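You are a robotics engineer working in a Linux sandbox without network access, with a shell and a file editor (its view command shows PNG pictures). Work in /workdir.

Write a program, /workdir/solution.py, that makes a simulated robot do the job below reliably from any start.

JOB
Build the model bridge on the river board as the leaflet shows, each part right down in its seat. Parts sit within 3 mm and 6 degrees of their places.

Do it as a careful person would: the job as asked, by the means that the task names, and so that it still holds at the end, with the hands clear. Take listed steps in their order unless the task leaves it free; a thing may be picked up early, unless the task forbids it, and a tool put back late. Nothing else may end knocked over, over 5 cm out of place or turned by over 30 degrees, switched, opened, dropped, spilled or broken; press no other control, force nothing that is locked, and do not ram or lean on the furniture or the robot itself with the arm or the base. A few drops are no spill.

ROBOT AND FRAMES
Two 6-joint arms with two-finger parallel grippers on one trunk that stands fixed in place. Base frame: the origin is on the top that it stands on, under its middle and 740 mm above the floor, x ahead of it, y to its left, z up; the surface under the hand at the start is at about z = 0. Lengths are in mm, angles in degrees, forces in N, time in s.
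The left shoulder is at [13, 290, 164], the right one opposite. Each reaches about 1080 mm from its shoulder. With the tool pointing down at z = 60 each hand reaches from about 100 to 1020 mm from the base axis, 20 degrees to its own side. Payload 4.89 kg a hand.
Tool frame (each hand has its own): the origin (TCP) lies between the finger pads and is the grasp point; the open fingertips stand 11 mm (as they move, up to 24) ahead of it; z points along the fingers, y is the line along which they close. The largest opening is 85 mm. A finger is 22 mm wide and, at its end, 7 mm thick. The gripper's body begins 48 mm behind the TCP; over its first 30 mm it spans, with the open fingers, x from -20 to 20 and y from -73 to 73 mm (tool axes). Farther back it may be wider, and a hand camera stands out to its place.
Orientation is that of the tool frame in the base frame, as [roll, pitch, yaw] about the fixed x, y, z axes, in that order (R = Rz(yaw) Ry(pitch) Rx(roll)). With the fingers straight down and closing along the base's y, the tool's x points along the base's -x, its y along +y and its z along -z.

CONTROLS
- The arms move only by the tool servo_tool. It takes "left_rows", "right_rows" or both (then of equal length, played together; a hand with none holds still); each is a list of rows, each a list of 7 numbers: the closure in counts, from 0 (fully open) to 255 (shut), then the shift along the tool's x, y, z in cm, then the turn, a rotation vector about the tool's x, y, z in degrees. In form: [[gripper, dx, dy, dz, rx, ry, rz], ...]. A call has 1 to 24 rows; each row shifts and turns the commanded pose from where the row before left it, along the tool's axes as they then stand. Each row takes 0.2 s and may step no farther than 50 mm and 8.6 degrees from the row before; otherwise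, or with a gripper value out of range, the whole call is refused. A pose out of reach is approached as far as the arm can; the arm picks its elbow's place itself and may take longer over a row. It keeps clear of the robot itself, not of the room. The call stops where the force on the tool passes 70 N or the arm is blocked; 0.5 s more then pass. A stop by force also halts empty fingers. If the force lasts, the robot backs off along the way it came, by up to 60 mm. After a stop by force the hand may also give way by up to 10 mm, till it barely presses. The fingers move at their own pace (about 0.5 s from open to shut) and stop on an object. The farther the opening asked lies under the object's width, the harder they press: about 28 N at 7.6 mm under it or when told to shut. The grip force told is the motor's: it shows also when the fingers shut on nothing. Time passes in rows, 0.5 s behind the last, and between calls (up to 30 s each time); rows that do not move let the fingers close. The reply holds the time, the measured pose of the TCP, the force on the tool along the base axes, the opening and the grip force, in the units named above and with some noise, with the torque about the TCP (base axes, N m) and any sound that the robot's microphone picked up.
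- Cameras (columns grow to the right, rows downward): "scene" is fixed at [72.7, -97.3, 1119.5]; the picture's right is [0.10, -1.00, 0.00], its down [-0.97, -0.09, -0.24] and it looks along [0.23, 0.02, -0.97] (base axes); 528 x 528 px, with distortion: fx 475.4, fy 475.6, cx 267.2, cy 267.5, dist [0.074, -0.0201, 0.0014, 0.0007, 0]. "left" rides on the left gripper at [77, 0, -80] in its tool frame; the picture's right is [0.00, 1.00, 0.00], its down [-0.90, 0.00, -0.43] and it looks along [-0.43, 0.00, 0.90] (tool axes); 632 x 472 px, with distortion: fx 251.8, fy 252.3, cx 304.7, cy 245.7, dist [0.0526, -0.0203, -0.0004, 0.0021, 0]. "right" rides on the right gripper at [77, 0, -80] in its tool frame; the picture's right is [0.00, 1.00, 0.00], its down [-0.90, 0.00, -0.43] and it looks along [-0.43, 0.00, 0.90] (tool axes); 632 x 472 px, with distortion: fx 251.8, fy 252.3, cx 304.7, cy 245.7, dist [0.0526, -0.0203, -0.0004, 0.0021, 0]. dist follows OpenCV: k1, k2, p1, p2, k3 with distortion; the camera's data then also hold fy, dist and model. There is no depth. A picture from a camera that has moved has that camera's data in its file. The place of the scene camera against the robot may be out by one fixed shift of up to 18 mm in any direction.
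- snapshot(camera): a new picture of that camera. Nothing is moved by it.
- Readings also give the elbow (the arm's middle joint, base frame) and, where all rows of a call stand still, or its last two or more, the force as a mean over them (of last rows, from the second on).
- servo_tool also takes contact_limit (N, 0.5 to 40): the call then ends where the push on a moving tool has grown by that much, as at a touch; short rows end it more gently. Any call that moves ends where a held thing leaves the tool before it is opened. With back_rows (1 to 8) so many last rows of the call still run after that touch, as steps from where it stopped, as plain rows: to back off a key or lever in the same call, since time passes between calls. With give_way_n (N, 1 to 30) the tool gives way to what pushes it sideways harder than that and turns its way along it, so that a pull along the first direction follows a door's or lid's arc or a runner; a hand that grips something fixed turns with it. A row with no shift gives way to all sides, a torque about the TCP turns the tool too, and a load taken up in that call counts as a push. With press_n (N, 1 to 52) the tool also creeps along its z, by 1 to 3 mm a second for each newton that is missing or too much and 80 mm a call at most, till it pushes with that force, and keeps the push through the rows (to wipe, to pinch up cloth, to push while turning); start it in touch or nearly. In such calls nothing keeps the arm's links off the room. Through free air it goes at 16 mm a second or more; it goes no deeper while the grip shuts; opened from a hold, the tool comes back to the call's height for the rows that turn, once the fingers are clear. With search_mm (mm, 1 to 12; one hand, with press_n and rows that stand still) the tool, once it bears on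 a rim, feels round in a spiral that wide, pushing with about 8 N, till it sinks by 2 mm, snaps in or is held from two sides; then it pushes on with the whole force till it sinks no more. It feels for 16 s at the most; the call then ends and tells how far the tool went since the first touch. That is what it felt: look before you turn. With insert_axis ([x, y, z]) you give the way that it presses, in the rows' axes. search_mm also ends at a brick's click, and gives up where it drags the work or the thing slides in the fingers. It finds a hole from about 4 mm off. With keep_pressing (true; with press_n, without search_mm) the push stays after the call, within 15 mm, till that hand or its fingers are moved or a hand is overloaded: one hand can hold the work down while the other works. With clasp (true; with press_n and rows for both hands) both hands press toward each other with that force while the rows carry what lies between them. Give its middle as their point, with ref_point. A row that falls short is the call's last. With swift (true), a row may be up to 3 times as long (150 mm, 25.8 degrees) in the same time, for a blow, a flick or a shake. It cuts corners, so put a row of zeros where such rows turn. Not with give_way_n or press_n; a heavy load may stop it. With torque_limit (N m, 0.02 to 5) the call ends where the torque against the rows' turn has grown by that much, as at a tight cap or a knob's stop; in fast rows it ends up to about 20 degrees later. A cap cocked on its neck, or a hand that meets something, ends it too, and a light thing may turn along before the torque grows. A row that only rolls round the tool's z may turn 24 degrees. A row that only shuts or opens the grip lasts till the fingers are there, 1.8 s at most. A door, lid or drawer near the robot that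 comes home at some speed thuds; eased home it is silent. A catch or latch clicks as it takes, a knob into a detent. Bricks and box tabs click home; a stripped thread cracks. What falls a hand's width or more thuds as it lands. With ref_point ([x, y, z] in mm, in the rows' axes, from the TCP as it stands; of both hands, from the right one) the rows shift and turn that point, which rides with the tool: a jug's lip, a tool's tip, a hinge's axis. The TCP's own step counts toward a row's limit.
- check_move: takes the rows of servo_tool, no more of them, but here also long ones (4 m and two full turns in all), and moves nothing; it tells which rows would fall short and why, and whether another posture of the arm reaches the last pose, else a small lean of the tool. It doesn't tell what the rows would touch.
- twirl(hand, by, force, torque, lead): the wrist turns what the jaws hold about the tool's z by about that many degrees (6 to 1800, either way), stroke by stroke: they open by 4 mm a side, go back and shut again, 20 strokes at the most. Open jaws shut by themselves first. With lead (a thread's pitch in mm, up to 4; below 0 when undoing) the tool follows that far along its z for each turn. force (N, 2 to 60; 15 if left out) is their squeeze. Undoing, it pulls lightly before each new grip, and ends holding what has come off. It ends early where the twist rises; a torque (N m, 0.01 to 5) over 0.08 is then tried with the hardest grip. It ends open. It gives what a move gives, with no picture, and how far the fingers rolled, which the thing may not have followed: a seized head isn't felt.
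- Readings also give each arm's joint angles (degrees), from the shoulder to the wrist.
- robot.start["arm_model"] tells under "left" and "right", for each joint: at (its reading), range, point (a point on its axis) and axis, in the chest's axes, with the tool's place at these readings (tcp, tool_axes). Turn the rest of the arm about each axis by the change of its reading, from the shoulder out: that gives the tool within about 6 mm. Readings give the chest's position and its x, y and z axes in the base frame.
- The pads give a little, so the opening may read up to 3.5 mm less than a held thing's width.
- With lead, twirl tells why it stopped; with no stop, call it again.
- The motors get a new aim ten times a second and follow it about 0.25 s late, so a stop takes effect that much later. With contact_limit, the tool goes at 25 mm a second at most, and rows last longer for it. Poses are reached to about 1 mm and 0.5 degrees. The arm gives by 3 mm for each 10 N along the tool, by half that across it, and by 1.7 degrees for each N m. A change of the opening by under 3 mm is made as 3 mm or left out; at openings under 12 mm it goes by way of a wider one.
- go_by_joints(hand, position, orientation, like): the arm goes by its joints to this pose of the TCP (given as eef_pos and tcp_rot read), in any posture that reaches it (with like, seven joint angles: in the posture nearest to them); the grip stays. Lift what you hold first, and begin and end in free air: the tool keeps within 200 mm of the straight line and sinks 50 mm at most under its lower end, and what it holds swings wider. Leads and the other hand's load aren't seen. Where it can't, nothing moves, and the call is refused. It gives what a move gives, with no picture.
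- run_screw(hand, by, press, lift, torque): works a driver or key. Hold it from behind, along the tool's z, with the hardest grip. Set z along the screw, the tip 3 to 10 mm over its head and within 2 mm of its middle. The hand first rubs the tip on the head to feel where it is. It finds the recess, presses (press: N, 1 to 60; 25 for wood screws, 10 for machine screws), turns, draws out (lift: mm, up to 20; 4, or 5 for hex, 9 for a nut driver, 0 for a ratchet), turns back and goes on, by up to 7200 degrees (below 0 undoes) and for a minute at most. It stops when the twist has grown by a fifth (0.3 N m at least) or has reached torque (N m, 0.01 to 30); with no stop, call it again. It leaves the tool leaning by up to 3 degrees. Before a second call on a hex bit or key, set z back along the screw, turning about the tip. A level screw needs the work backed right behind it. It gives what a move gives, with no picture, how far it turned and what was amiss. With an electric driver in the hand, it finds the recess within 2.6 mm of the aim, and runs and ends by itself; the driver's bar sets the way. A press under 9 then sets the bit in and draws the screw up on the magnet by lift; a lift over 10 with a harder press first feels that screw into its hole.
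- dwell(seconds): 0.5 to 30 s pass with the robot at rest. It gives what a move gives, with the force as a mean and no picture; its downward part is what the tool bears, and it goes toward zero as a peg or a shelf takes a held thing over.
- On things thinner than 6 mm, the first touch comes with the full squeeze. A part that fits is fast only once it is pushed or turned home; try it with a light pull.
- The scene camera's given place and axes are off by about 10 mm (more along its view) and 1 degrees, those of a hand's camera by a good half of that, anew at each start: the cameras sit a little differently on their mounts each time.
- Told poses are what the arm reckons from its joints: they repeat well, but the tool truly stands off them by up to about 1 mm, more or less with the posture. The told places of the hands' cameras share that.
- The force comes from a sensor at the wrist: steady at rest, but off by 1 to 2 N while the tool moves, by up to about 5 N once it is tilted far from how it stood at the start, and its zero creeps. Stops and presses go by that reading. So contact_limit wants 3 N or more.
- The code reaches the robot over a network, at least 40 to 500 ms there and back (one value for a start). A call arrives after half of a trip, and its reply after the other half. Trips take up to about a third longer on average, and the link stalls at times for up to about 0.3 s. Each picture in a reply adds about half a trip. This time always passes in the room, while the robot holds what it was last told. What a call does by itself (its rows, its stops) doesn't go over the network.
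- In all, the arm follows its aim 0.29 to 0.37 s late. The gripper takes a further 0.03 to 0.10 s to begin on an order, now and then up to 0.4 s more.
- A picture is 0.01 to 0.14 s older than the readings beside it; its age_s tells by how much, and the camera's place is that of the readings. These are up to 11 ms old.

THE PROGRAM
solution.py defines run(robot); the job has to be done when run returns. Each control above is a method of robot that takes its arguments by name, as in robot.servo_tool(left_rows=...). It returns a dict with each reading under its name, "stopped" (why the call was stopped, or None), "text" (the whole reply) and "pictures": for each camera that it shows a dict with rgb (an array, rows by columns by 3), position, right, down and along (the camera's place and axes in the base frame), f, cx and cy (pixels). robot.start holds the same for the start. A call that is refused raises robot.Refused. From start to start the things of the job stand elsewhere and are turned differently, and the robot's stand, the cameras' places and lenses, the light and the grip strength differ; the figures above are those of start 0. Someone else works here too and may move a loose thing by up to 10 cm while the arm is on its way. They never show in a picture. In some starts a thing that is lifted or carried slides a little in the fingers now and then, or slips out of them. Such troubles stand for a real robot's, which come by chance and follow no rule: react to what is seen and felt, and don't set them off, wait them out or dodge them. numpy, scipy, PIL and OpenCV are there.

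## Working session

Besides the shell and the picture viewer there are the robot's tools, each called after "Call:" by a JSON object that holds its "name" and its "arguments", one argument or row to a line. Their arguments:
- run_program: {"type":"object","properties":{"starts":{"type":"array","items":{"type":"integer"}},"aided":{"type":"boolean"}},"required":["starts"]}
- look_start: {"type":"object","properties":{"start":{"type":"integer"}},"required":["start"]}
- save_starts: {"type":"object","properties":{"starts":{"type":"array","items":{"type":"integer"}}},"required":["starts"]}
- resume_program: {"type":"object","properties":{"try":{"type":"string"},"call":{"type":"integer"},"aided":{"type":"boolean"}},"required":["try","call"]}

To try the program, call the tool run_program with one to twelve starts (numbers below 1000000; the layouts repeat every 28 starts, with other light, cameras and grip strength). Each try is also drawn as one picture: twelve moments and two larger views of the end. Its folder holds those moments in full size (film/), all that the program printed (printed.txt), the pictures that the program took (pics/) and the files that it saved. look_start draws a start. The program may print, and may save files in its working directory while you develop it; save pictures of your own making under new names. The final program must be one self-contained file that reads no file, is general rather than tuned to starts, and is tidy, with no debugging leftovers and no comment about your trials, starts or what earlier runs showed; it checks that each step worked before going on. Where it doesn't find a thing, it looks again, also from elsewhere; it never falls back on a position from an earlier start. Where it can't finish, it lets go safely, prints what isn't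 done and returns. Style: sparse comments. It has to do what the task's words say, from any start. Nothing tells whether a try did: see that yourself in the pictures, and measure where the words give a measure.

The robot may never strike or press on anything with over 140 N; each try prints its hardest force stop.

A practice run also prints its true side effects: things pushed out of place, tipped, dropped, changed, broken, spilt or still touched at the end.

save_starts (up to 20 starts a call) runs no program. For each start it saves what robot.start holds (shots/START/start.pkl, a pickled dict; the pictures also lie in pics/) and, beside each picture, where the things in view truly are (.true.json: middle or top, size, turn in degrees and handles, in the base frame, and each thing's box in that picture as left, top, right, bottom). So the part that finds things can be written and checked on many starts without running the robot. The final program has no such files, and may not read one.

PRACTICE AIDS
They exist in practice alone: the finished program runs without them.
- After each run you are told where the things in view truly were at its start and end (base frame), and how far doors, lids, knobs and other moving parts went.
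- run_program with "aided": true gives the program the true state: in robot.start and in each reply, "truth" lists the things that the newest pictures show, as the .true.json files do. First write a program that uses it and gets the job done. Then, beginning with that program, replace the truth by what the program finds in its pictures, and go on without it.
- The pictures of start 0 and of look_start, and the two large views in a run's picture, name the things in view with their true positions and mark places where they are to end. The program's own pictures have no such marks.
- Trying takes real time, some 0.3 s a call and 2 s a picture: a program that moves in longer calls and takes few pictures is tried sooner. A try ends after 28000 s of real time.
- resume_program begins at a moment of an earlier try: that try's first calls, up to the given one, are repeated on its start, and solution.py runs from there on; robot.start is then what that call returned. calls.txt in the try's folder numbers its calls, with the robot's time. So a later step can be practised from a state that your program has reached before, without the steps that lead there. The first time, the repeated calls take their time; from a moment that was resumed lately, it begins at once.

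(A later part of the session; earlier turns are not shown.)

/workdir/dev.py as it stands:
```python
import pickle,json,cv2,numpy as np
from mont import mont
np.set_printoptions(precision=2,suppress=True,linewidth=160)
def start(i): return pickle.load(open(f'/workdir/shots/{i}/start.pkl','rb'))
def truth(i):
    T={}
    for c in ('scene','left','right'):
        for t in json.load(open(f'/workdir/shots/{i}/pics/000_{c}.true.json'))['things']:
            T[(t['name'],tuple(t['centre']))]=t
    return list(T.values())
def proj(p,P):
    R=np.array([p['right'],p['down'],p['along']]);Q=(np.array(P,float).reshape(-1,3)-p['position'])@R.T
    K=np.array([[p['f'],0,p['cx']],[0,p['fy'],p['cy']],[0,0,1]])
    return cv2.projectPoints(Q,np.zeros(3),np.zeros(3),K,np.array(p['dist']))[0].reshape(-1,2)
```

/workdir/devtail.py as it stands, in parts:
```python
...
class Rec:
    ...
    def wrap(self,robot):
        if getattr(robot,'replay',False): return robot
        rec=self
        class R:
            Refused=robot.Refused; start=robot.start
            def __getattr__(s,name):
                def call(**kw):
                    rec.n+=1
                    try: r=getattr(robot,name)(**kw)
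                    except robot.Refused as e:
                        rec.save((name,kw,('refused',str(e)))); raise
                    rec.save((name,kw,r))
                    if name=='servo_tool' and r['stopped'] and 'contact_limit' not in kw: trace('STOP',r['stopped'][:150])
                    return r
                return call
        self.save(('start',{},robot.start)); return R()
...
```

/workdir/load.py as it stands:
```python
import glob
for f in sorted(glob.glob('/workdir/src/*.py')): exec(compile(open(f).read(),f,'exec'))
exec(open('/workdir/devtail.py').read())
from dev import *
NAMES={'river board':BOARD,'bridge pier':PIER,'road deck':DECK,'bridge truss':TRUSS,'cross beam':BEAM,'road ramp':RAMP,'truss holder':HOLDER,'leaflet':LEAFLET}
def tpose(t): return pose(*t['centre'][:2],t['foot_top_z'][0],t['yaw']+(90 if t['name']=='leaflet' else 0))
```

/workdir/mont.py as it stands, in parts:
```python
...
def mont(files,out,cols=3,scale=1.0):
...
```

```bash
cd /workdir; cut -c1-170 runs/009_start0/trace.txt
```

```text
#0 lookout left [260.0 0.0 325.0] 360.00
#0 board left 338 0.87 [197.4 76.9] 74.82 [0.0 2.7 -6.6 0.2 0.1 0.1]
#0 leaflet [619.3 -26.2] 0.67 0.67 0.62
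#0 board left 410 0.90 [197.6 79.2] 74.93 [1.9 3.7 -6.0 0.3 0.2 -0.0]
#0 board left 248 0.89 [198.3 80.0] 74.87 [2.8 4.3 -5.9 0.3 0.2 0.0]
#0 board left 313 0.90 [198.3 80.0] 74.85 [2.8 4.5 -5.8 0.4 0.2 0.1]
#0 no board
#0 board left 250 0.90 [198.3 79.9] 74.91 [2.8 4.4 -5.8 0.3 0.2 0.0]
#0 board right 409 0.89 [198.3 79.9] 74.85 [-3.3 1.9 -0.3 -0.3 -0.1 -0.3]
#0 board right 246 0.89 [198.1 79.9] 74.92 [-4.1 0.2 -1.0 -0.5 -0.1 -0.3]
#0 board right 307 0.90 [198.1 79.9] 74.90 [-3.9 0.4 -1.1 -0.4 -0.1 -0.3]
#0 no board
#0 board right 246 0.88 [197.9 79.8] 74.93 [-3.9 0.1 -1.2 -0.5 -0.1 -0.3]
#0 leaflet [618.6 2.2] 0.84 0.54 1.06
#0 found rack [429.8 -12.1] 67.19 0.63 0.75 1.00
#0 found deck [289.3 424.9] 149.22 0.67 0.70 0.94
#0 found ramp [203.4 -285.7] 9.39 0.73 0.82 1.00
#0 found beam [445.6 116.4] 53.01 0.63 0.83 1.00
#0 found pier [460.4 317.0] -170.59 0.70 0.59 1.00
#0 found beam [489.3 -231.6] 81.44 0.77 0.95 1.00
#0 lookout left [390.0 520.0 325.0] 60.00
#0 leaflet [604.4 891.5] 0.88 0.48 0.47
#0 lookout left [130.0 -260.0 325.0] 60.00
#0 found ramp [364.6 -447.7] 15.81 0.72 0.81 1.00
#0 found beam [449.7 -377.1] 68.76 0.89 0.94 1.00
#0 lookout left [130.0 -130.0 325.0] 60.00
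#0 lookout right [0.0 260.0 325.0] 360.00
#0 lookout right [390.0 0.0 325.0] 180.00
#0 doubt beam 0.83 0.14 1.00 177
#0 gone beam [445.6 116.4] 0.13
#0 found pier [453.3 219.7] 36.70 0.72 0.70 1.00
#0 lookout right [390.0 -130.0 325.0] 180.00
#0 doubt rack 0.68 0.25 1.00 529
#0 found beam [444.5 115.4] 52.88 0.75 0.71 1.00
#0 move pier left 1.06 [453.5 219.7 35.5] 126.70 0.32 44
#0 confirm pier 0.72 0.91 1.00 174 [0.6 -0.1 1.6 -0.3 -0.2 0.4]
#0 took 24.00 [0.4 1.1 -0.3 -0.0 -0.2 -0.0] [-0.1 0.2 0.1]
#0  held 157 0.72 [-0.0 -0.5 -0.2 -1.0 -0.3 0.1] 0.72 [-0.0 -0.6 -0.1 -1.1 -0.3 0.1]
#0  site 310 0.90 [-0.3 -0.6 0.2 0.1 0.0 0.0] [0.1 0.1 0.1 0.1 0.0 0.0]
#0  held 157 0.72 [0.0 -0.2 0.3 -0.1 -0.1 0.1] 0.72 [0.0 -0.3 0.4 -0.1 -0.2 0.1]
#0  site 521 0.84 [0.0 0.1 -0.0 -0.1 -0.1 -0.0] [0.1 0.1 0.1 0.1 0.0 0.0]
#0  down (0, 0) True [0.1 -0.7 1.8 0.0 -0.0 0.1] [-0.3 -0.5 0.8]
#0  press [-0.0 -1.2 1.4 -0.3 -0.1 0.1] [0.4 2.3 7.1] None
#0 SEATED pier 0.87 152 0.71 [-1.1 -0.1 -0.4 0.3 1.4 0.1] 129.90
#0 move pier left 1.22 [460.4 317.0 36.0] 279.41 0.08 44
#0 confirm pier 0.70 0.82 1.00 181 [-0.6 -0.9 1.9 -0.5 -0.1 0.1]
#0 took 24.00 [-0.6 0.4 -2.2 0.0 0.2 0.2] [-0.2 0.3 0.3]
#0  held 157 0.78 [0.0 -0.1 -0.7 -0.2 -0.4 -0.1] 0.78 [0.0 -0.0 -0.9 -0.2 -0.5 -0.2]
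#0  site 459 0.75 [0.2 -0.1 -0.9 0.1 0.2 0.1] [0.1 0.1 0.1 0.1 0.0 0.0]
#0  held 148 0.71 [0.0 0.2 -0.3 0.3 -0.0 -0.0] 0.71 [0.0 0.3 -0.4 0.3 -0.0 -0.0]
#0  site 649 0.68 [0.0 0.1 0.1 -0.1 0.0 -0.1] [0.1 0.1 0.1 0.1 0.0 0.0]
#0  down (0, 0) True [-0.0 -0.2 1.3 0.2 -0.2 -0.1] [-0.8 0.2 0.2]
#0  press [-0.3 -0.5 0.8 0.0 -0.2 0.0] [0.9 2.1 7.5] None
#0 SEATED pier 0.81 180 0.77 [-0.3 -2.3 3.3 -2.0 -0.5 0.2] 159.20
#0 move deck left 1.70 [290.6 424.1 23.3] 149.26 10.00 78
#0 confirm deck 0.86 0.74 1.00 330 [-0.9 0.0 0.1 0.2 0.0 0.0]
#0 took 58.00 [-0.2 0.2 -2.8 0.1 -0.1 0.1] [-1.6 -0.0 3.0]
#0  held 308 0.86 [0.3 0.2 -0.1 0.0 0.0 -0.1] 0.86 [0.3 0.2 -0.1 0.0 0.0 -0.1]
#0  site 121 0.65 [-0.6 0.2 0.8 0.1 -0.1 -0.1] [0.1 0.2 0.2 0.1 0.1 0.1]
#0  bearers 82 0.65 [0.1 -0.2 -0.2 0.0 -0.0 -0.3] [0.1 0.3 0.4 0.1 0.1 0.1]
#0  held 309 0.82 [-0.0 0.0 0.0 0.0 0.0 0.0] 0.82 [-0.0 0.0 0.0 0.0 0.0 0.0]
#0  site 154 0.70 [0.0 0.1 -0.2 0.0 -0.0 -0.0] [0.1 0.2 0.2 0.1 0.1 0.1]
#0  bearers 82 0.65 [0.1 -0.3 -0.1 0.0 -0.0 -0.3] [0.1 0.3 0.4 0.1 0.1 0.1]
#0  down (0, 0) True [0.2 -0.1 0.3 -0.1 -0.0 -0.0] [-0.7 0.3 0.2]
#0  press [0.1 -0.2 0.2 -0.1 -0.0 -0.0] [1.5 2.1 7.4] None
#0 SEATED deck 0.92 330 0.85 [-0.1 -0.5 0.5 -0.1 0.1 -0.3] 197.00
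#0 move truss left 1.35 [450.2 -20.4 81.5] 67.19 0.23 26
#0 confirm rack 0.78 0.62 0.90 493 [-0.2 -1.1 -1.2 -0.2 -0.2 -0.0]
#0 took 6.00 [0.4 -0.4 -1.8 0.3 -0.3 0.1] [-0.2 0.4 0.3]
#0  held 201 0.80 [0.0 0.2 0.2 -0.0 0.2 0.1] 0.78 [0.1 0.2 0.6 -0.0 0.0 0.1]
#0  site 285 0.90 [0.1 -0.2 0.6 0.2 -0.0 -0.2] [0.1 0.1 0.2 0.1 0.1 0.1]
#0  bearers 212 0.89 [-0.0 -0.1 0.1 -0.0 0.0 -0.1] [0.1 0.1 0.2 0.1 0.1 0.1]
#0  held 201 0.83 [0.1 -0.0 -0.2 -0.0 -0.0 0.0] 0.83 [0.1 -0.0 -0.2 -0.0 -0.0 0.0]
#0  site 509 0.89 [-0.0 0.1 -0.2 0.0 -0.0 0.0] [0.1 0.1 0.2 0.1 0.1 0.0]
#0  bearers 374 0.87 [0.0 -0.1 0.1 0.0 -0.0 -0.1] [0.1 0.1 0.2 0.1 0.1 0.1]
#0  down (0, 0) True [0.5 -0.2 7.4 0.1 0.0 -0.0] [-0.2 0.3 1.1]
#0  press [0.3 -0.4 7.3 0.2 0.0 -0.0] [1.3 1.6 7.9] None
#0  held 201 0.83 [-0.0 0.0 -0.0 0.0 0.0 -0.0] 0.83 [-0.0 0.0 -0.0 0.0 0.0 -0.0]
#0  site 513 0.89 [0.2 0.0 -0.0 0.0 0.0 0.0] [0.1 0.1 0.2 0.1 0.1 0.0]
#0  bearers 375 0.86 [-0.0 -0.1 0.0 0.0 0.0 -0.1] [0.1 0.1 0.2 0.1 0.1 0.1]
#0  down (0, 0) True [-0.2 0.4 7.3 0.1 -0.0 -0.1] [0.4 0.2 0.9]
#0  press [-0.3 0.1 6.9 0.2 0.1 -0.2] [1.4 0.8 7.2] None
#0  down (1.6, 0) True [1.9 0.3 6.7 -0.3 -0.2 -0.1] [-0.1 0.6 0.0]
#0  press [0.9 0.2 1.9 -0.4 -0.3 -0.1] [-2.0 -0.0 3.0] None
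#0  down (-1.6, 0) True [-0.8 -0.4 0.4 -0.0 0.4 0.4] [-0.2 0.2 0.2]
#0  press [-0.9 -0.8 -1.8 -0.0 0.7 0.4] [2.3 1.9 6.3] None
#0 SEATED truss 0.89 133 0.82 [-0.0 -0.3 0.7 -0.8 -1.3 0.0] 247.80
#0 move truss left 1.33 [410.2 -4.1 80.2] 67.16 0.18 26
#0 confirm rack 0.84 0.80 0.93 427 [0.5 0.4 0.2 0.1 -0.3 0.1]
#0 took 6.00 [-0.7 0.0 -1.7 0.2 -0.1 -0.2] [-0.1 0.3 0.7]
#0  held 199 0.81 [0.0 0.1 -0.2 -0.1 -0.0 0.1] 0.81 [0.0 0.1 -0.2 -0.1 -0.0 0.1]
#0  site 566 0.68 [0.2 0.1 -1.1 -0.2 -0.4 -0.1] [0.1 0.1 0.2 0.1 0.1 0.1]
#0  bearers 254 0.85 [0.1 -0.3 0.8 -0.0 0.0 0.1] [0.1 0.1 0.2 0.1 0.1 0.1]
#0  held 199 0.79 [0.0 0.1 0.0 -0.0 0.0 0.0] 0.79 [0.0 0.1 0.0 -0.0 0.0 0.0]
#0  site 810 0.68 [-0.0 -0.1 0.1 -0.1 0.0 0.0] [0.1 0.1 0.1 0.1 0.1 0.1]
#0  bearers 326 0.86 [0.1 -0.3 0.8 -0.0 0.0 0.1] [0.1 0.1 0.2 0.1 0.1 0.1]
#0  down (0, 0) True [-0.1 -0.1 8.2 0.1 0.0 -0.1] [-0.3 0.4 0.7]
#0  press [-0.4 -0.4 8.0 0.3 -0.0 -0.1] [1.3 1.4 8.2] None
#0  held 199 0.77 [-0.0 0.0 -0.1 0.0 0.0 -0.1] 0.77 [-0.0 0.0 -0.1 0.0 0.1 -0.1]
#0  site 809 0.66 [-0.1 0.0 -0.1 -0.1 0.0 -0.0] [0.1 0.1 0.1 0.1 0.1 0.1]
#0  bearers 328 0.85 [0.1 -0.3 0.9 -0.0 0.0 0.1] [0.1 0.1 0.2 0.1 0.1 0.1]
#0  down (0, 0) True [0.4 0.4 8.1 -0.2 0.1 -0.2] [0.1 0.1 1.3]
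#0  press [0.2 0.1 7.9 -0.1 0.1 -0.3] [1.2 0.8 7.3] None
#0  down (1.6, 0) True [1.3 -0.7 8.1 -0.2 0.1 0.3] [-0.1 -0.3 0.9]
#0  press [1.3 -0.9 7.9 -0.2 -0.0 0.3] [0.6 1.1 7.2] None
#0  down (-1.6, 0) True [-1.6 0.2 8.2 -0.2 0.1 0.3] [-0.1 0.2 0.9]
#0  press [-1.6 0.1 8.1 -0.4 0.1 0.3] [0.3 0.1 7.7] None
#0  down (0, 1.4) True [0.6 1.4 8.1 0.5 -0.0 -0.3] [-0.2 0.3 0.7]
#0  press [0.5 1.6 8.0 0.5 -0.0 -0.3] [-0.3 0.1 6.8] None
#0  down (0, -1.4) True [0.3 -0.4 -0.5 0.1 -0.1 0.1] [0.0 0.6 0.8]
#0  press [0.0 -0.7 -0.7 0.1 -0.1 0.1] [1.3 1.4 7.5] None
#0 SEATED truss 0.76 133 0.80 [0.3 -0.4 -0.6 -0.4 0.2 0.1] 299.60
#0 move beam right 1.75 [451.9 -378.2 29.6] 338.84 10.04 30
#0 confirm beam 0.95 0.95 1.00 184 [-0.1 0.2 0.3 -0.1 0.4 -0.8]
#0 took 10.00 [0.3 -0.1 0.1 0.4 0.1 0.3] [0.4 -0.2 0.2]
#0  held 53 0.91 [0.2 -0.3 0.0 0.0 0.1 -0.3] 0.91 [0.2 -0.3 -0.1 -0.0 0.2 -0.3]
#0  site 872 0.69 [-0.1 0.8 -0.1 -0.1 0.2 0.2] [0.1 0.1 0.2 0.1 0.0 0.0]
#0  bearers 321 0.70 [-0.2 -0.3 -0.5 -0.1 0.1 0.1] [0.2 0.2 0.2 0.1 0.1 0.1]
#0  held 53 0.87 [-0.0 0.1 0.1 0.1 0.0 0.0] 0.88 [-0.0 0.2 0.2 0.2 0.0 0.0]
#0  site 1644 0.68 [0.1 -0.1 -0.0 -0.0 0.0 -0.0] [0.1 0.1 0.1 0.1 0.0 0.0]
#0  bearers 569 0.66 [-0.0 -0.3 -0.4 -0.1 0.0 0.1] [0.1 0.2 0.2 0.1 0.1 0.0]
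#0  down (0, 0) False [0.3 0.2 -0.4 -0.0 -0.2 -0.1] [0.0 -0.1 0.3]
#0  press [0.6 -0.6 -0.6 -0.1 -0.2 -0.1] [-1.6 0.1 8.0] None
#0 SEATED beam 0.69 170 0.81 [0.4 -0.2 -0.8 -0.5 0.2 0.6] 331.20
#0 move beam right 1.41 [489.3 -231.6 27.8] 351.44 0.05 30
#0 confirm beam 0.96 0.97 1.00 100 [0.1 1.6 0.2 -0.1 -0.0 0.1]
#0 took 10.00 [-0.1 -0.6 -1.2 -0.1 -0.1 0.1] [-0.1 -0.1 0.1]
#0  held 79 0.87 [0.5 -0.0 1.2 0.3 0.2 0.3] 0.87 [0.5 0.2 1.5 0.4 0.3 0.4]
#0  site 841 0.65 [-0.1 0.0 0.1 -0.1 -0.0 -0.0] [0.1 0.1 0.1 0.1 0.0 0.0]
#0  bearers 263 0.67 [0.2 -0.4 -0.4 -0.1 -0.0 0.3] [0.1 0.2 0.2 0.1 0.1 0.1]
#0  held 93 0.90 [-0.0 0.2 0.3 0.1 0.3 0.2] 0.90 [-0.1 0.4 0.6 0.2 0.3 0.1]
#0  site 1776 0.60 [0.2 0.0 -0.3 0.1 0.1 -0.0] [0.1 0.1 0.1 0.0 0.0 0.0]
#0  bearers 508 0.56 [-0.3 0.3 0.7 -0.0 -0.2 0.3] [0.1 0.2 0.1 0.1 0.1 0.1]
#0  down (0, 0) False [0.1 -0.1 -1.6 -0.1 0.3 0.3] [0.1 -0.4 2.0]
#0  press [0.4 -0.2 -1.7 -0.1 0.3 0.3] [-1.5 -0.1 8.3] None
#0 SEATED beam 0.61 104 0.81 [-0.5 -0.5 -1.9 -0.9 0.4 0.1] 359.30
#0 move beam left 1.18 [444.5 115.4 27.7] 142.88 0.08 30
#0 confirm beam 0.95 0.96 1.00 100 [0.8 -0.4 -0.1 0.1 0.0 0.3]
#0 took 10.00 [-0.3 0.3 -1.8 -0.1 -0.3 -0.2] [0.1 0.1 0.5]
#0  held 77 0.96 [-0.1 -0.1 0.9 -0.2 0.2 0.0] 0.96 [-0.1 -0.5 1.5 -0.5 0.2 0.0]
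#0  site 965 0.66 [0.0 -0.7 -0.4 0.1 0.1 0.1] [0.1 0.1 0.1 0.1 0.0 0.0]
#0  bearers 255 0.61 [-0.1 -0.3 -0.1 -0.1 0.1 0.2] [0.2 0.2 0.2 0.1 0.1 0.1]
#0  held 78 0.90 [-0.1 -0.3 0.3 -0.5 0.1 0.1] 0.90 [-0.1 -0.5 0.6 -0.7 0.1 0.1]
#0  site 1825 0.64 [-0.2 0.1 -0.1 0.0 -0.0 -0.0] [0.1 0.1 0.1 0.1 0.0 0.0]
#0  bearers 396 0.60 [-0.2 -0.2 -0.1 -0.1 0.1 0.2] [0.1 0.2 0.2 0.1 0.1 0.1]
#0  down (0, 0) False [0.3 -0.5 -0.2 -0.1 -0.2 0.1] [0.1 -0.1 1.5]
#0  press [0.3 -1.1 -0.6 -0.5 -0.1 0.1] [0.6 0.0 7.6] None
#0 SEATED beam 0.68 105 0.76 [0.1 -0.4 -0.9 -0.7 -0.1 0.1] 400.70
#0 move ramp right 1.41 [378.1 -443.7 34.1] 15.81 0.31 64
#0 confirm ramp 0.59 0.84 1.00 210 [1.2 -0.5 -1.5 0.1 -0.2 0.6]
#0 took 44.00 [-1.5 0.1 -2.6 0.2 -0.2 -0.2] [-0.0 -0.0 0.5]
```

```bash
cd /workdir && cut -c1-170 runs/009_start2/trace.txt | tail -n +22
```

```text
#0 found pier [315.0 321.7] 72.80 0.70 0.88 1.00
#0 move pier left 0.99 [409.3 337.0 36.5] 232.29 0.54 44
#0 confirm pier 0.70 0.84 1.00 182 [0.9 -1.8 0.4 -0.7 0.8 -1.4]
#0 took 24.00 [0.5 -0.5 0.2 -0.2 -0.1 0.0] [0.9 0.8 0.3]
#0  held 159 0.52 [-0.0 -0.7 0.2 -0.3 -0.3 -0.4] 0.52 [-0.0 -0.8 0.4 -0.4 -0.4 -0.4]
#0  site 213 0.87 [-0.3 0.4 0.2 0.0 -0.0 -0.1] [0.1 0.1 0.1 0.1 0.0 0.0]
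#0  held 160 0.67 [0.1 0.1 -0.2 -0.2 -0.2 0.0] 0.68 [0.1 0.1 -0.2 -0.2 -0.2 0.1]
#0  site 420 0.83 [-0.0 -0.3 -0.1 -0.0 0.1 0.1] [0.1 0.1 0.1 0.1 0.0 0.0]
#0  down (0, 0) True [0.1 -0.9 5.1 -0.2 0.1 0.1] [2.7 0.4 -0.2]
#0  press [0.1 -0.9 1.4 -0.1 0.1 0.1] [0.3 -1.4 2.0] None
#0 SEATED pier 0.87 175 0.78 [-0.4 -1.4 2.0 -1.7 0.4 0.3] 87.80
#0 move pier left 1.09 [314.9 321.8 36.1] 162.80 0.19 44
#0 confirm pier 0.73 0.89 1.00 188 [0.9 1.0 0.7 -0.4 0.0 0.2]
#0 took 24.00 [0.5 -0.1 0.7 -0.1 0.3 0.2] [0.3 -0.4 1.1]
#0  held 141 0.80 [-0.2 -0.7 0.1 -0.4 0.0 -0.5] 0.81 [-0.1 -0.8 0.2 -0.4 0.0 -0.5]
#0  site 465 0.77 [-0.2 -0.5 -0.6 0.1 0.1 0.1] [0.1 0.1 0.1 0.1 0.0 0.0]
#0  held 147 0.70 [-0.1 -0.2 0.2 0.0 0.2 0.2] 0.70 [-0.1 -0.2 0.2 0.0 0.2 0.2]
#0  site 661 0.77 [0.0 -0.1 0.0 -0.0 -0.0 -0.0] [0.1 0.1 0.1 0.1 0.0 0.0]
#0  down (0, 0) True [-0.4 -1.1 5.5 -0.1 0.0 0.2] [0.9 0.1 0.5]
#0  press [-0.5 -1.0 1.2 -0.6 0.0 0.2] [1.1 -0.8 5.0] None
#0 SEATED pier 0.78 176 0.77 [-0.2 -0.7 1.6 -1.0 0.0 0.2] 136.90
#0 move deck left 1.06 [388.7 469.4 21.5] 159.55 0.16 78
#0 confirm deck 0.81 0.76 1.00 330 [1.9 -0.8 0.1 0.2 -0.0 0.0]
#0 took 58.10 [0.0 0.4 -2.4 -0.0 0.0 -0.1] [-0.4 -1.0 3.3]
#0  held 324 0.85 [0.3 0.2 -0.1 -0.0 -0.1 -0.0] 0.85 [0.3 0.2 -0.1 -0.0 -0.1 -0.0]
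#0  site 129 0.68 [0.3 0.9 0.9 -0.1 -0.1 -0.1] [0.0 0.2 0.3 0.1 0.1 0.1]
#0  bearers 86 0.70 [-0.1 0.2 0.4 0.0 -0.0 0.1] [0.1 0.3 0.4 0.1 0.1 0.1]
#0  held 324 0.83 [-0.0 -0.0 0.0 0.0 0.0 -0.0] 0.83 [-0.0 -0.0 0.0 0.0 0.0 -0.0]
#0  site 190 0.73 [0.0 0.0 0.1 0.0 0.0 0.1] [0.1 0.1 0.2 0.1 0.1 0.0]
#0  bearers 86 0.70 [-0.1 0.1 0.3 0.0 -0.0 0.0] [0.1 0.3 0.4 0.1 0.1 0.1]
#0  down (0, 0) True [-0.3 -0.5 -0.7 0.2 0.1 0.2] [1.4 0.3 0.1]
#0  press [-0.4 -0.7 -0.8 0.1 0.1 0.2] [1.7 0.2 7.0] None
#0 SEATED deck 0.92 330 0.89 [0.3 -0.6 0.2 0.1 0.2 0.2] 179.70
#0 move truss left 1.30 [392.0 38.4 81.5] 82.88 0.43 26
#0 confirm rack 0.77 0.71 0.90 353 [1.0 0.4 -1.0 0.2 -0.4 0.1]
#0 took 5.90 [-0.2 0.2 -1.6 -0.2 -0.0 -0.2] [0.6 -0.6 0.9]
#0  held 106 0.78 [0.0 0.3 -0.0 0.1 0.1 -0.1] 0.78 [0.0 0.3 -0.0 0.1 0.1 -0.1]
#0  site 290 0.90 [0.4 0.0 -0.0 0.4 0.0 0.0] [0.1 0.1 0.2 0.1 0.1 0.1]
#0  bearers 213 0.91 [-0.1 -0.1 0.1 -0.0 0.0 0.1] [0.1 0.1 0.2 0.1 0.1 0.1]
#0  held 106 0.80 [-0.1 0.0 0.1 0.0 0.0 -0.0] 0.80 [-0.1 0.0 0.1 0.0 0.0 -0.1]
#0  site 511 0.87 [-0.2 -0.0 0.3 0.1 0.0 0.0] [0.1 0.1 0.1 0.1 0.1 0.0]
#0  bearers 370 0.87 [-0.0 -0.0 0.0 -0.0 0.0 0.1] [0.1 0.1 0.1 0.1 0.1 0.1]
#0  down (0, 0) True [-0.1 0.1 -1.6 0.1 0.1 0.1] [0.6 0.0 1.3]
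#0  press [-0.1 -0.0 -1.7 0.1 0.1 0.0] [1.5 0.8 7.7] None
#0 SEATED truss 0.88 133 0.83 [0.1 -0.3 0.2 -0.9 -0.5 0.2] 210.10
#0 move truss left 1.28 [348.2 44.3 80.4] 82.97 0.07 26
#0 confirm rack 0.84 0.84 0.94 289 [-0.0 -0.1 -0.3 -0.0 -0.0 0.1]
#0 took 5.90 [-0.1 0.1 -1.3 -0.1 0.1 -0.2] [0.4 0.3 1.0]
#0  held 106 0.80 [0.0 0.2 0.1 -0.1 0.0 -0.1] 0.77 [2.1 0.3 -0.8 -0.0 -2.5 0.0]
#0  site 590 0.73 [0.5 0.0 -1.1 -0.3 -0.2 0.1] [0.1 0.1 0.1 0.1 0.1 0.1]
#0  bearers 270 0.87 [-0.0 -0.2 0.7 -0.0 0.0 0.1] [0.1 0.1 0.2 0.1 0.1 0.1]
#0  held 106 0.78 [-0.1 -0.0 0.2 -0.0 0.0 0.0] 0.80 [-0.0 0.0 0.9 -0.0 -0.7 0.0]
#0  site 836 0.70 [-0.1 -0.1 0.1 -0.1 0.1 -0.0] [0.1 0.1 0.1 0.1 0.1 0.1]
#0  bearers 345 0.85 [0.0 -0.2 0.7 -0.0 0.0 0.1] [0.1 0.1 0.2 0.1 0.1 0.1]
#0  down (0, 0) True [-0.3 -0.7 8.5 -0.2 -0.1 -0.2] [-0.1 0.3 1.0]
#0  press [-0.1 -0.6 8.3 -0.3 -0.1 -0.2] [-0.4 -0.9 6.8] None
#0  held 106 0.78 [-0.2 0.0 0.1 0.0 -0.1 -0.1] 0.76 [-0.0 0.1 -0.2 0.1 -1.4 -0.0]
#0  site 841 0.70 [0.1 0.0 -0.0 0.0 -0.0 0.0] [0.1 0.1 0.1 0.1 0.1 0.1]
#0  bearers 340 0.84 [0.0 -0.2 0.6 -0.0 0.0 0.1] [0.1 0.1 0.2 0.1 0.1 0.1]
#0  down (0, 0) True [-0.0 -0.4 8.7 -0.1 -0.1 0.2] [0.5 0.3 1.9]
#0  press [-0.1 -0.6 8.5 -0.1 -0.1 0.2] [1.2 0.2 7.8] None
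#0  down (1.6, 0) True [1.5 0.7 8.6 0.3 0.1 0.2] [0.1 -0.5 0.6]
#0  press [1.5 0.5 8.5 0.3 0.0 0.2] [0.6 0.8 7.2] None
#0  down (-1.6, 0) True [-1.7 0.4 8.6 0.3 0.1 -0.3] [0.4 -0.3 0.8]
#0  press [-1.8 0.2 8.4 0.2 0.2 -0.3] [0.4 -0.1 7.5] None
#0  down (0, 1.4) True [0.1 2.2 8.8 -0.0 -0.2 0.2] [1.0 -0.6 2.1]
#0  press [-0.2 2.0 8.6 -0.0 -0.1 0.2] [1.0 -0.2 7.6] None
#0  down (0, -1.4) True [0.6 -1.8 8.6 -0.1 -0.1 0.2] [0.3 0.0 0.8]
#0  press [0.5 -2.1 8.5 -0.1 -0.1 0.2] [1.2 0.4 7.6] None
#0  held 106 0.80 [0.1 0.1 -0.2 0.1 0.1 0.1] 0.80 [0.2 0.1 -0.2 0.1 0.1 0.1]
#0  site 837 0.71 [-0.2 -0.0 0.1 0.0 -0.0 -0.0] [0.1 0.1 0.1 0.1 0.1 0.1]
#0  bearers 342 0.85 [-0.0 -0.2 0.7 -0.0 0.0 0.1] [0.1 0.1 0.2 0.1 0.1 0.1]
#0  down (0, 0) True [-0.3 -0.2 8.3 -0.1 0.1 -0.2] [1.7 -0.5 1.8]
#0  press [-0.4 -0.5 8.1 -0.1 -0.0 -0.2] [0.2 -0.7 7.4] None
#0  down (2.8, 0) True [3.2 0.7 8.3 -0.1 0.1 0.3] [0.9 0.1 0.7]
#0  press [3.0 0.6 8.2 -0.0 0.1 0.3] [1.2 0.1 7.4] None
#0  down (-2.8, 0) True [-2.7 0.3 8.4 0.3 -0.1 -0.2] [0.6 1.0 1.4]
#0  press [-2.6 0.1 8.1 0.4 -0.0 -0.2] [2.0 0.3 6.4] None
```

```bash
cd /workdir && ls runs/009_start2/pics | tail -20 | tr '\n' ' '; cat > rp.py <<'E'
exec(open('/workdir/load.py').read())
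def records(run):
    out=[]
    with open(f'/workdir/runs/{run}/rec.pkl','rb') as f:
        while True:
            try: out.append(pickle.load(f))
            except EOFError: return out
E
python - <<'E'
exec(open('/workdir/rp.py').read())
R=records('009_start2'); S=[(i,r) for i,r in enumerate(R) if r[0]=='snapshot']
print([i for i,_ in S])
ims=[cv2.cvtColor(list(r[2]['pictures'].values())[0]['rgb'],cv2.COLOR_RGB2BGR) for i,r in S[-9:]]
mont(ims,'v/a.png',3)
E
```

```text
124_left.json 124_left.png 127_left.json 127_left.png 135_left.json 135_left.png 139_left.json 139_left.png 146_left.json 146_left.png 149_left.json 149_left.png 157_left.json 157_left.png 160_left.json 160_left.png 167_left.json 167_left.png 191_left.json 191_left.png Traceback (most recent call last):
  File "<stdin>", line 2, in <module>
  File "<string>", line 4, in records
FileNotFoundError: [Errno 2] No such file or directory: '/workdir/runs/009_start2/rec.pkl'
```

View /workdir/v/a.png

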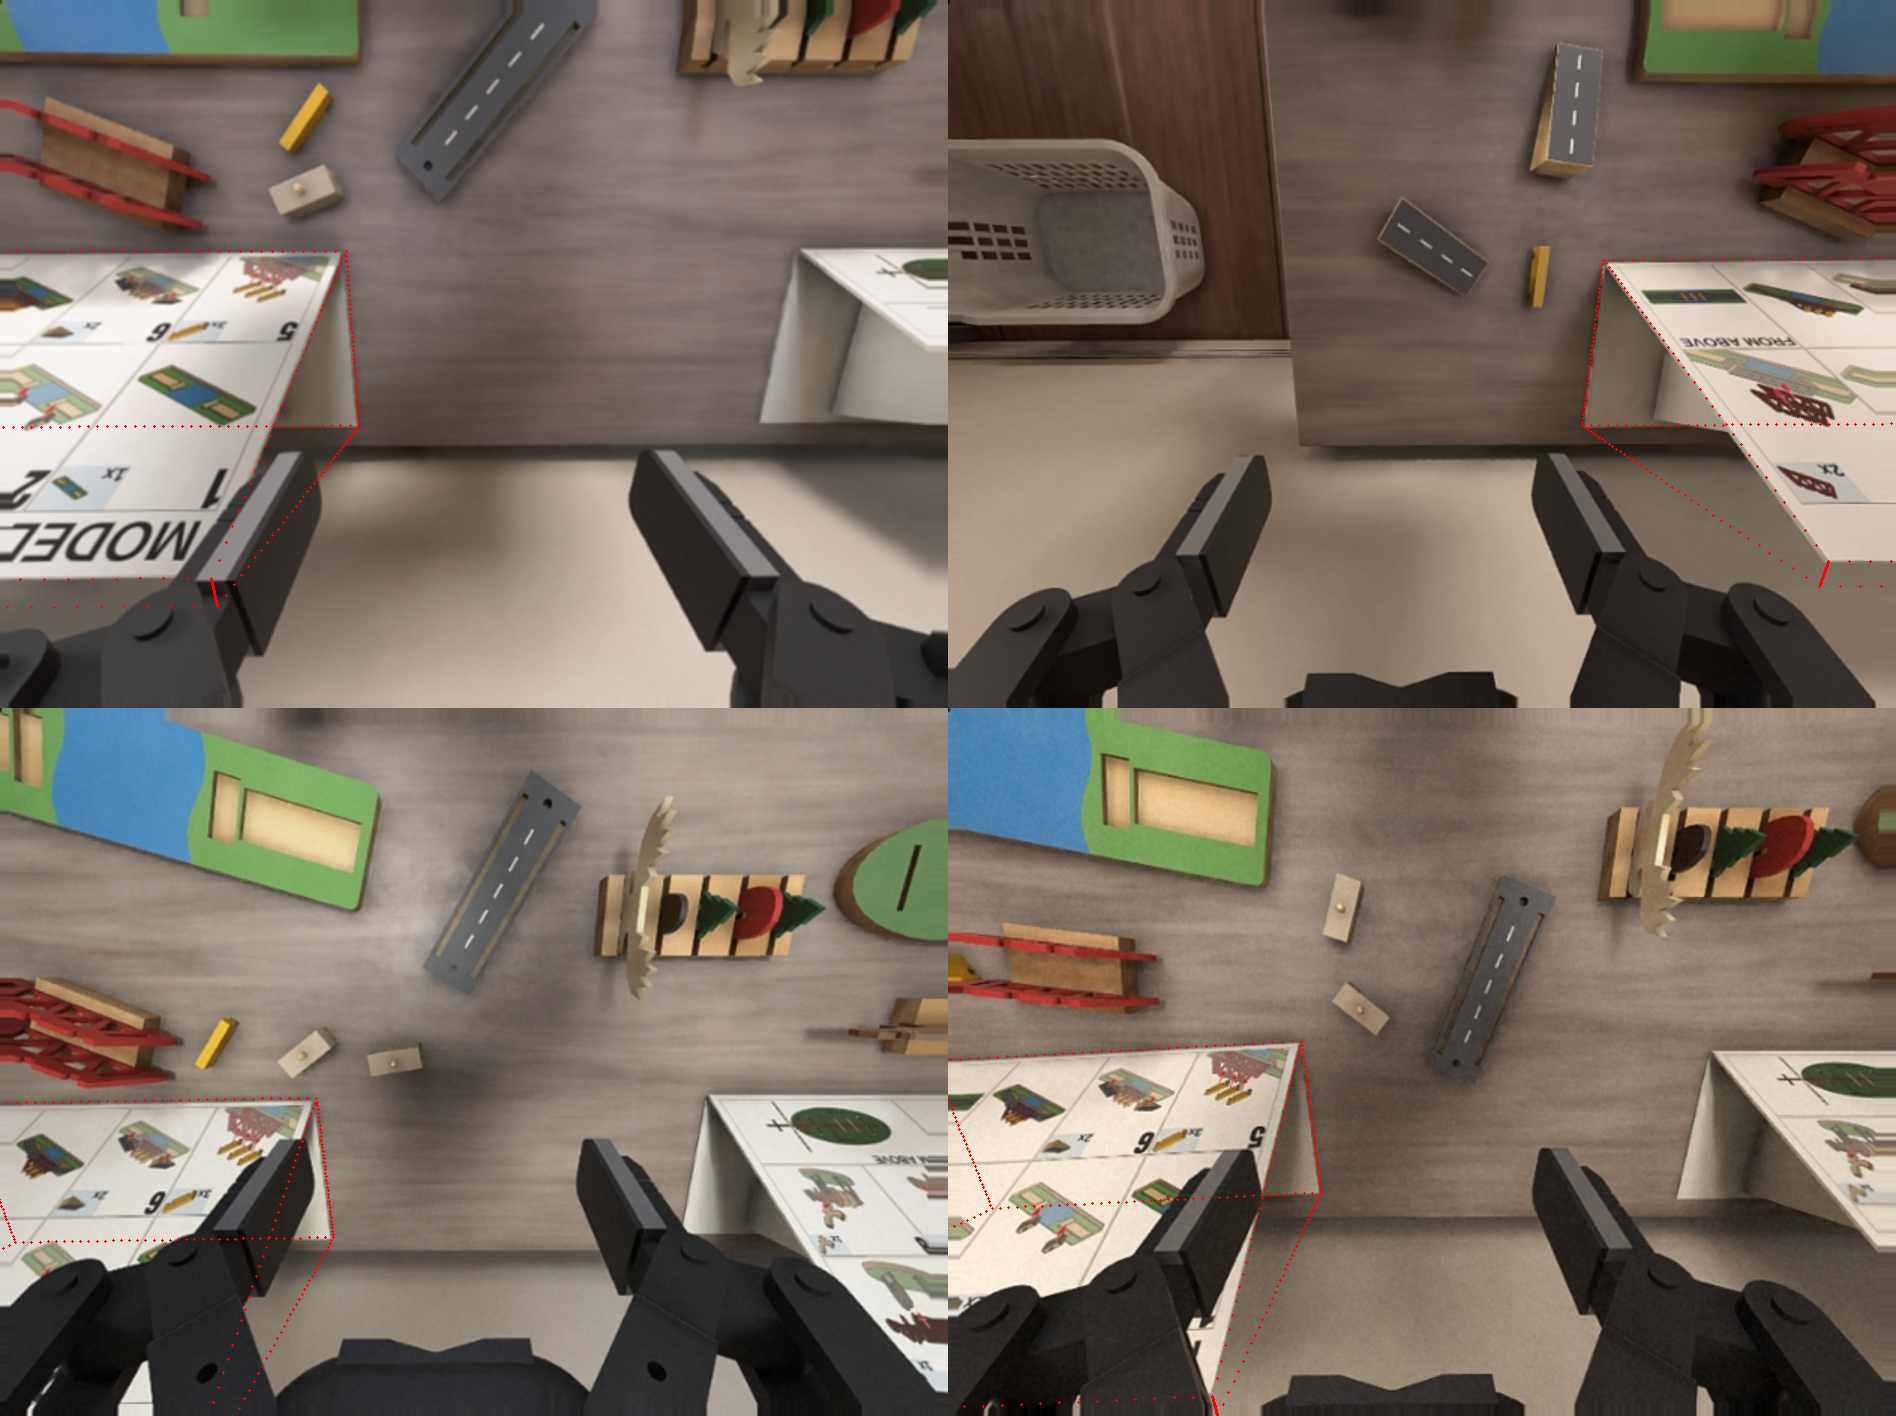

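```bash
cd /workdir && sed -i "s/if getattr(robot,'replay',False): return robot/if type(robot).__name__=='Replay': return robot/" devtail.py && python - <<'E'
exec(open('/workdir/rp.py').read())
ims=[cv2.imread(f'runs/009_start2/pics/{n}_left.png')[:330,130:500] for n in (135,139,157,160,167,191)]
mont(ims,'v/a.png',3,1.7)
E
```

```text
(no output)
```

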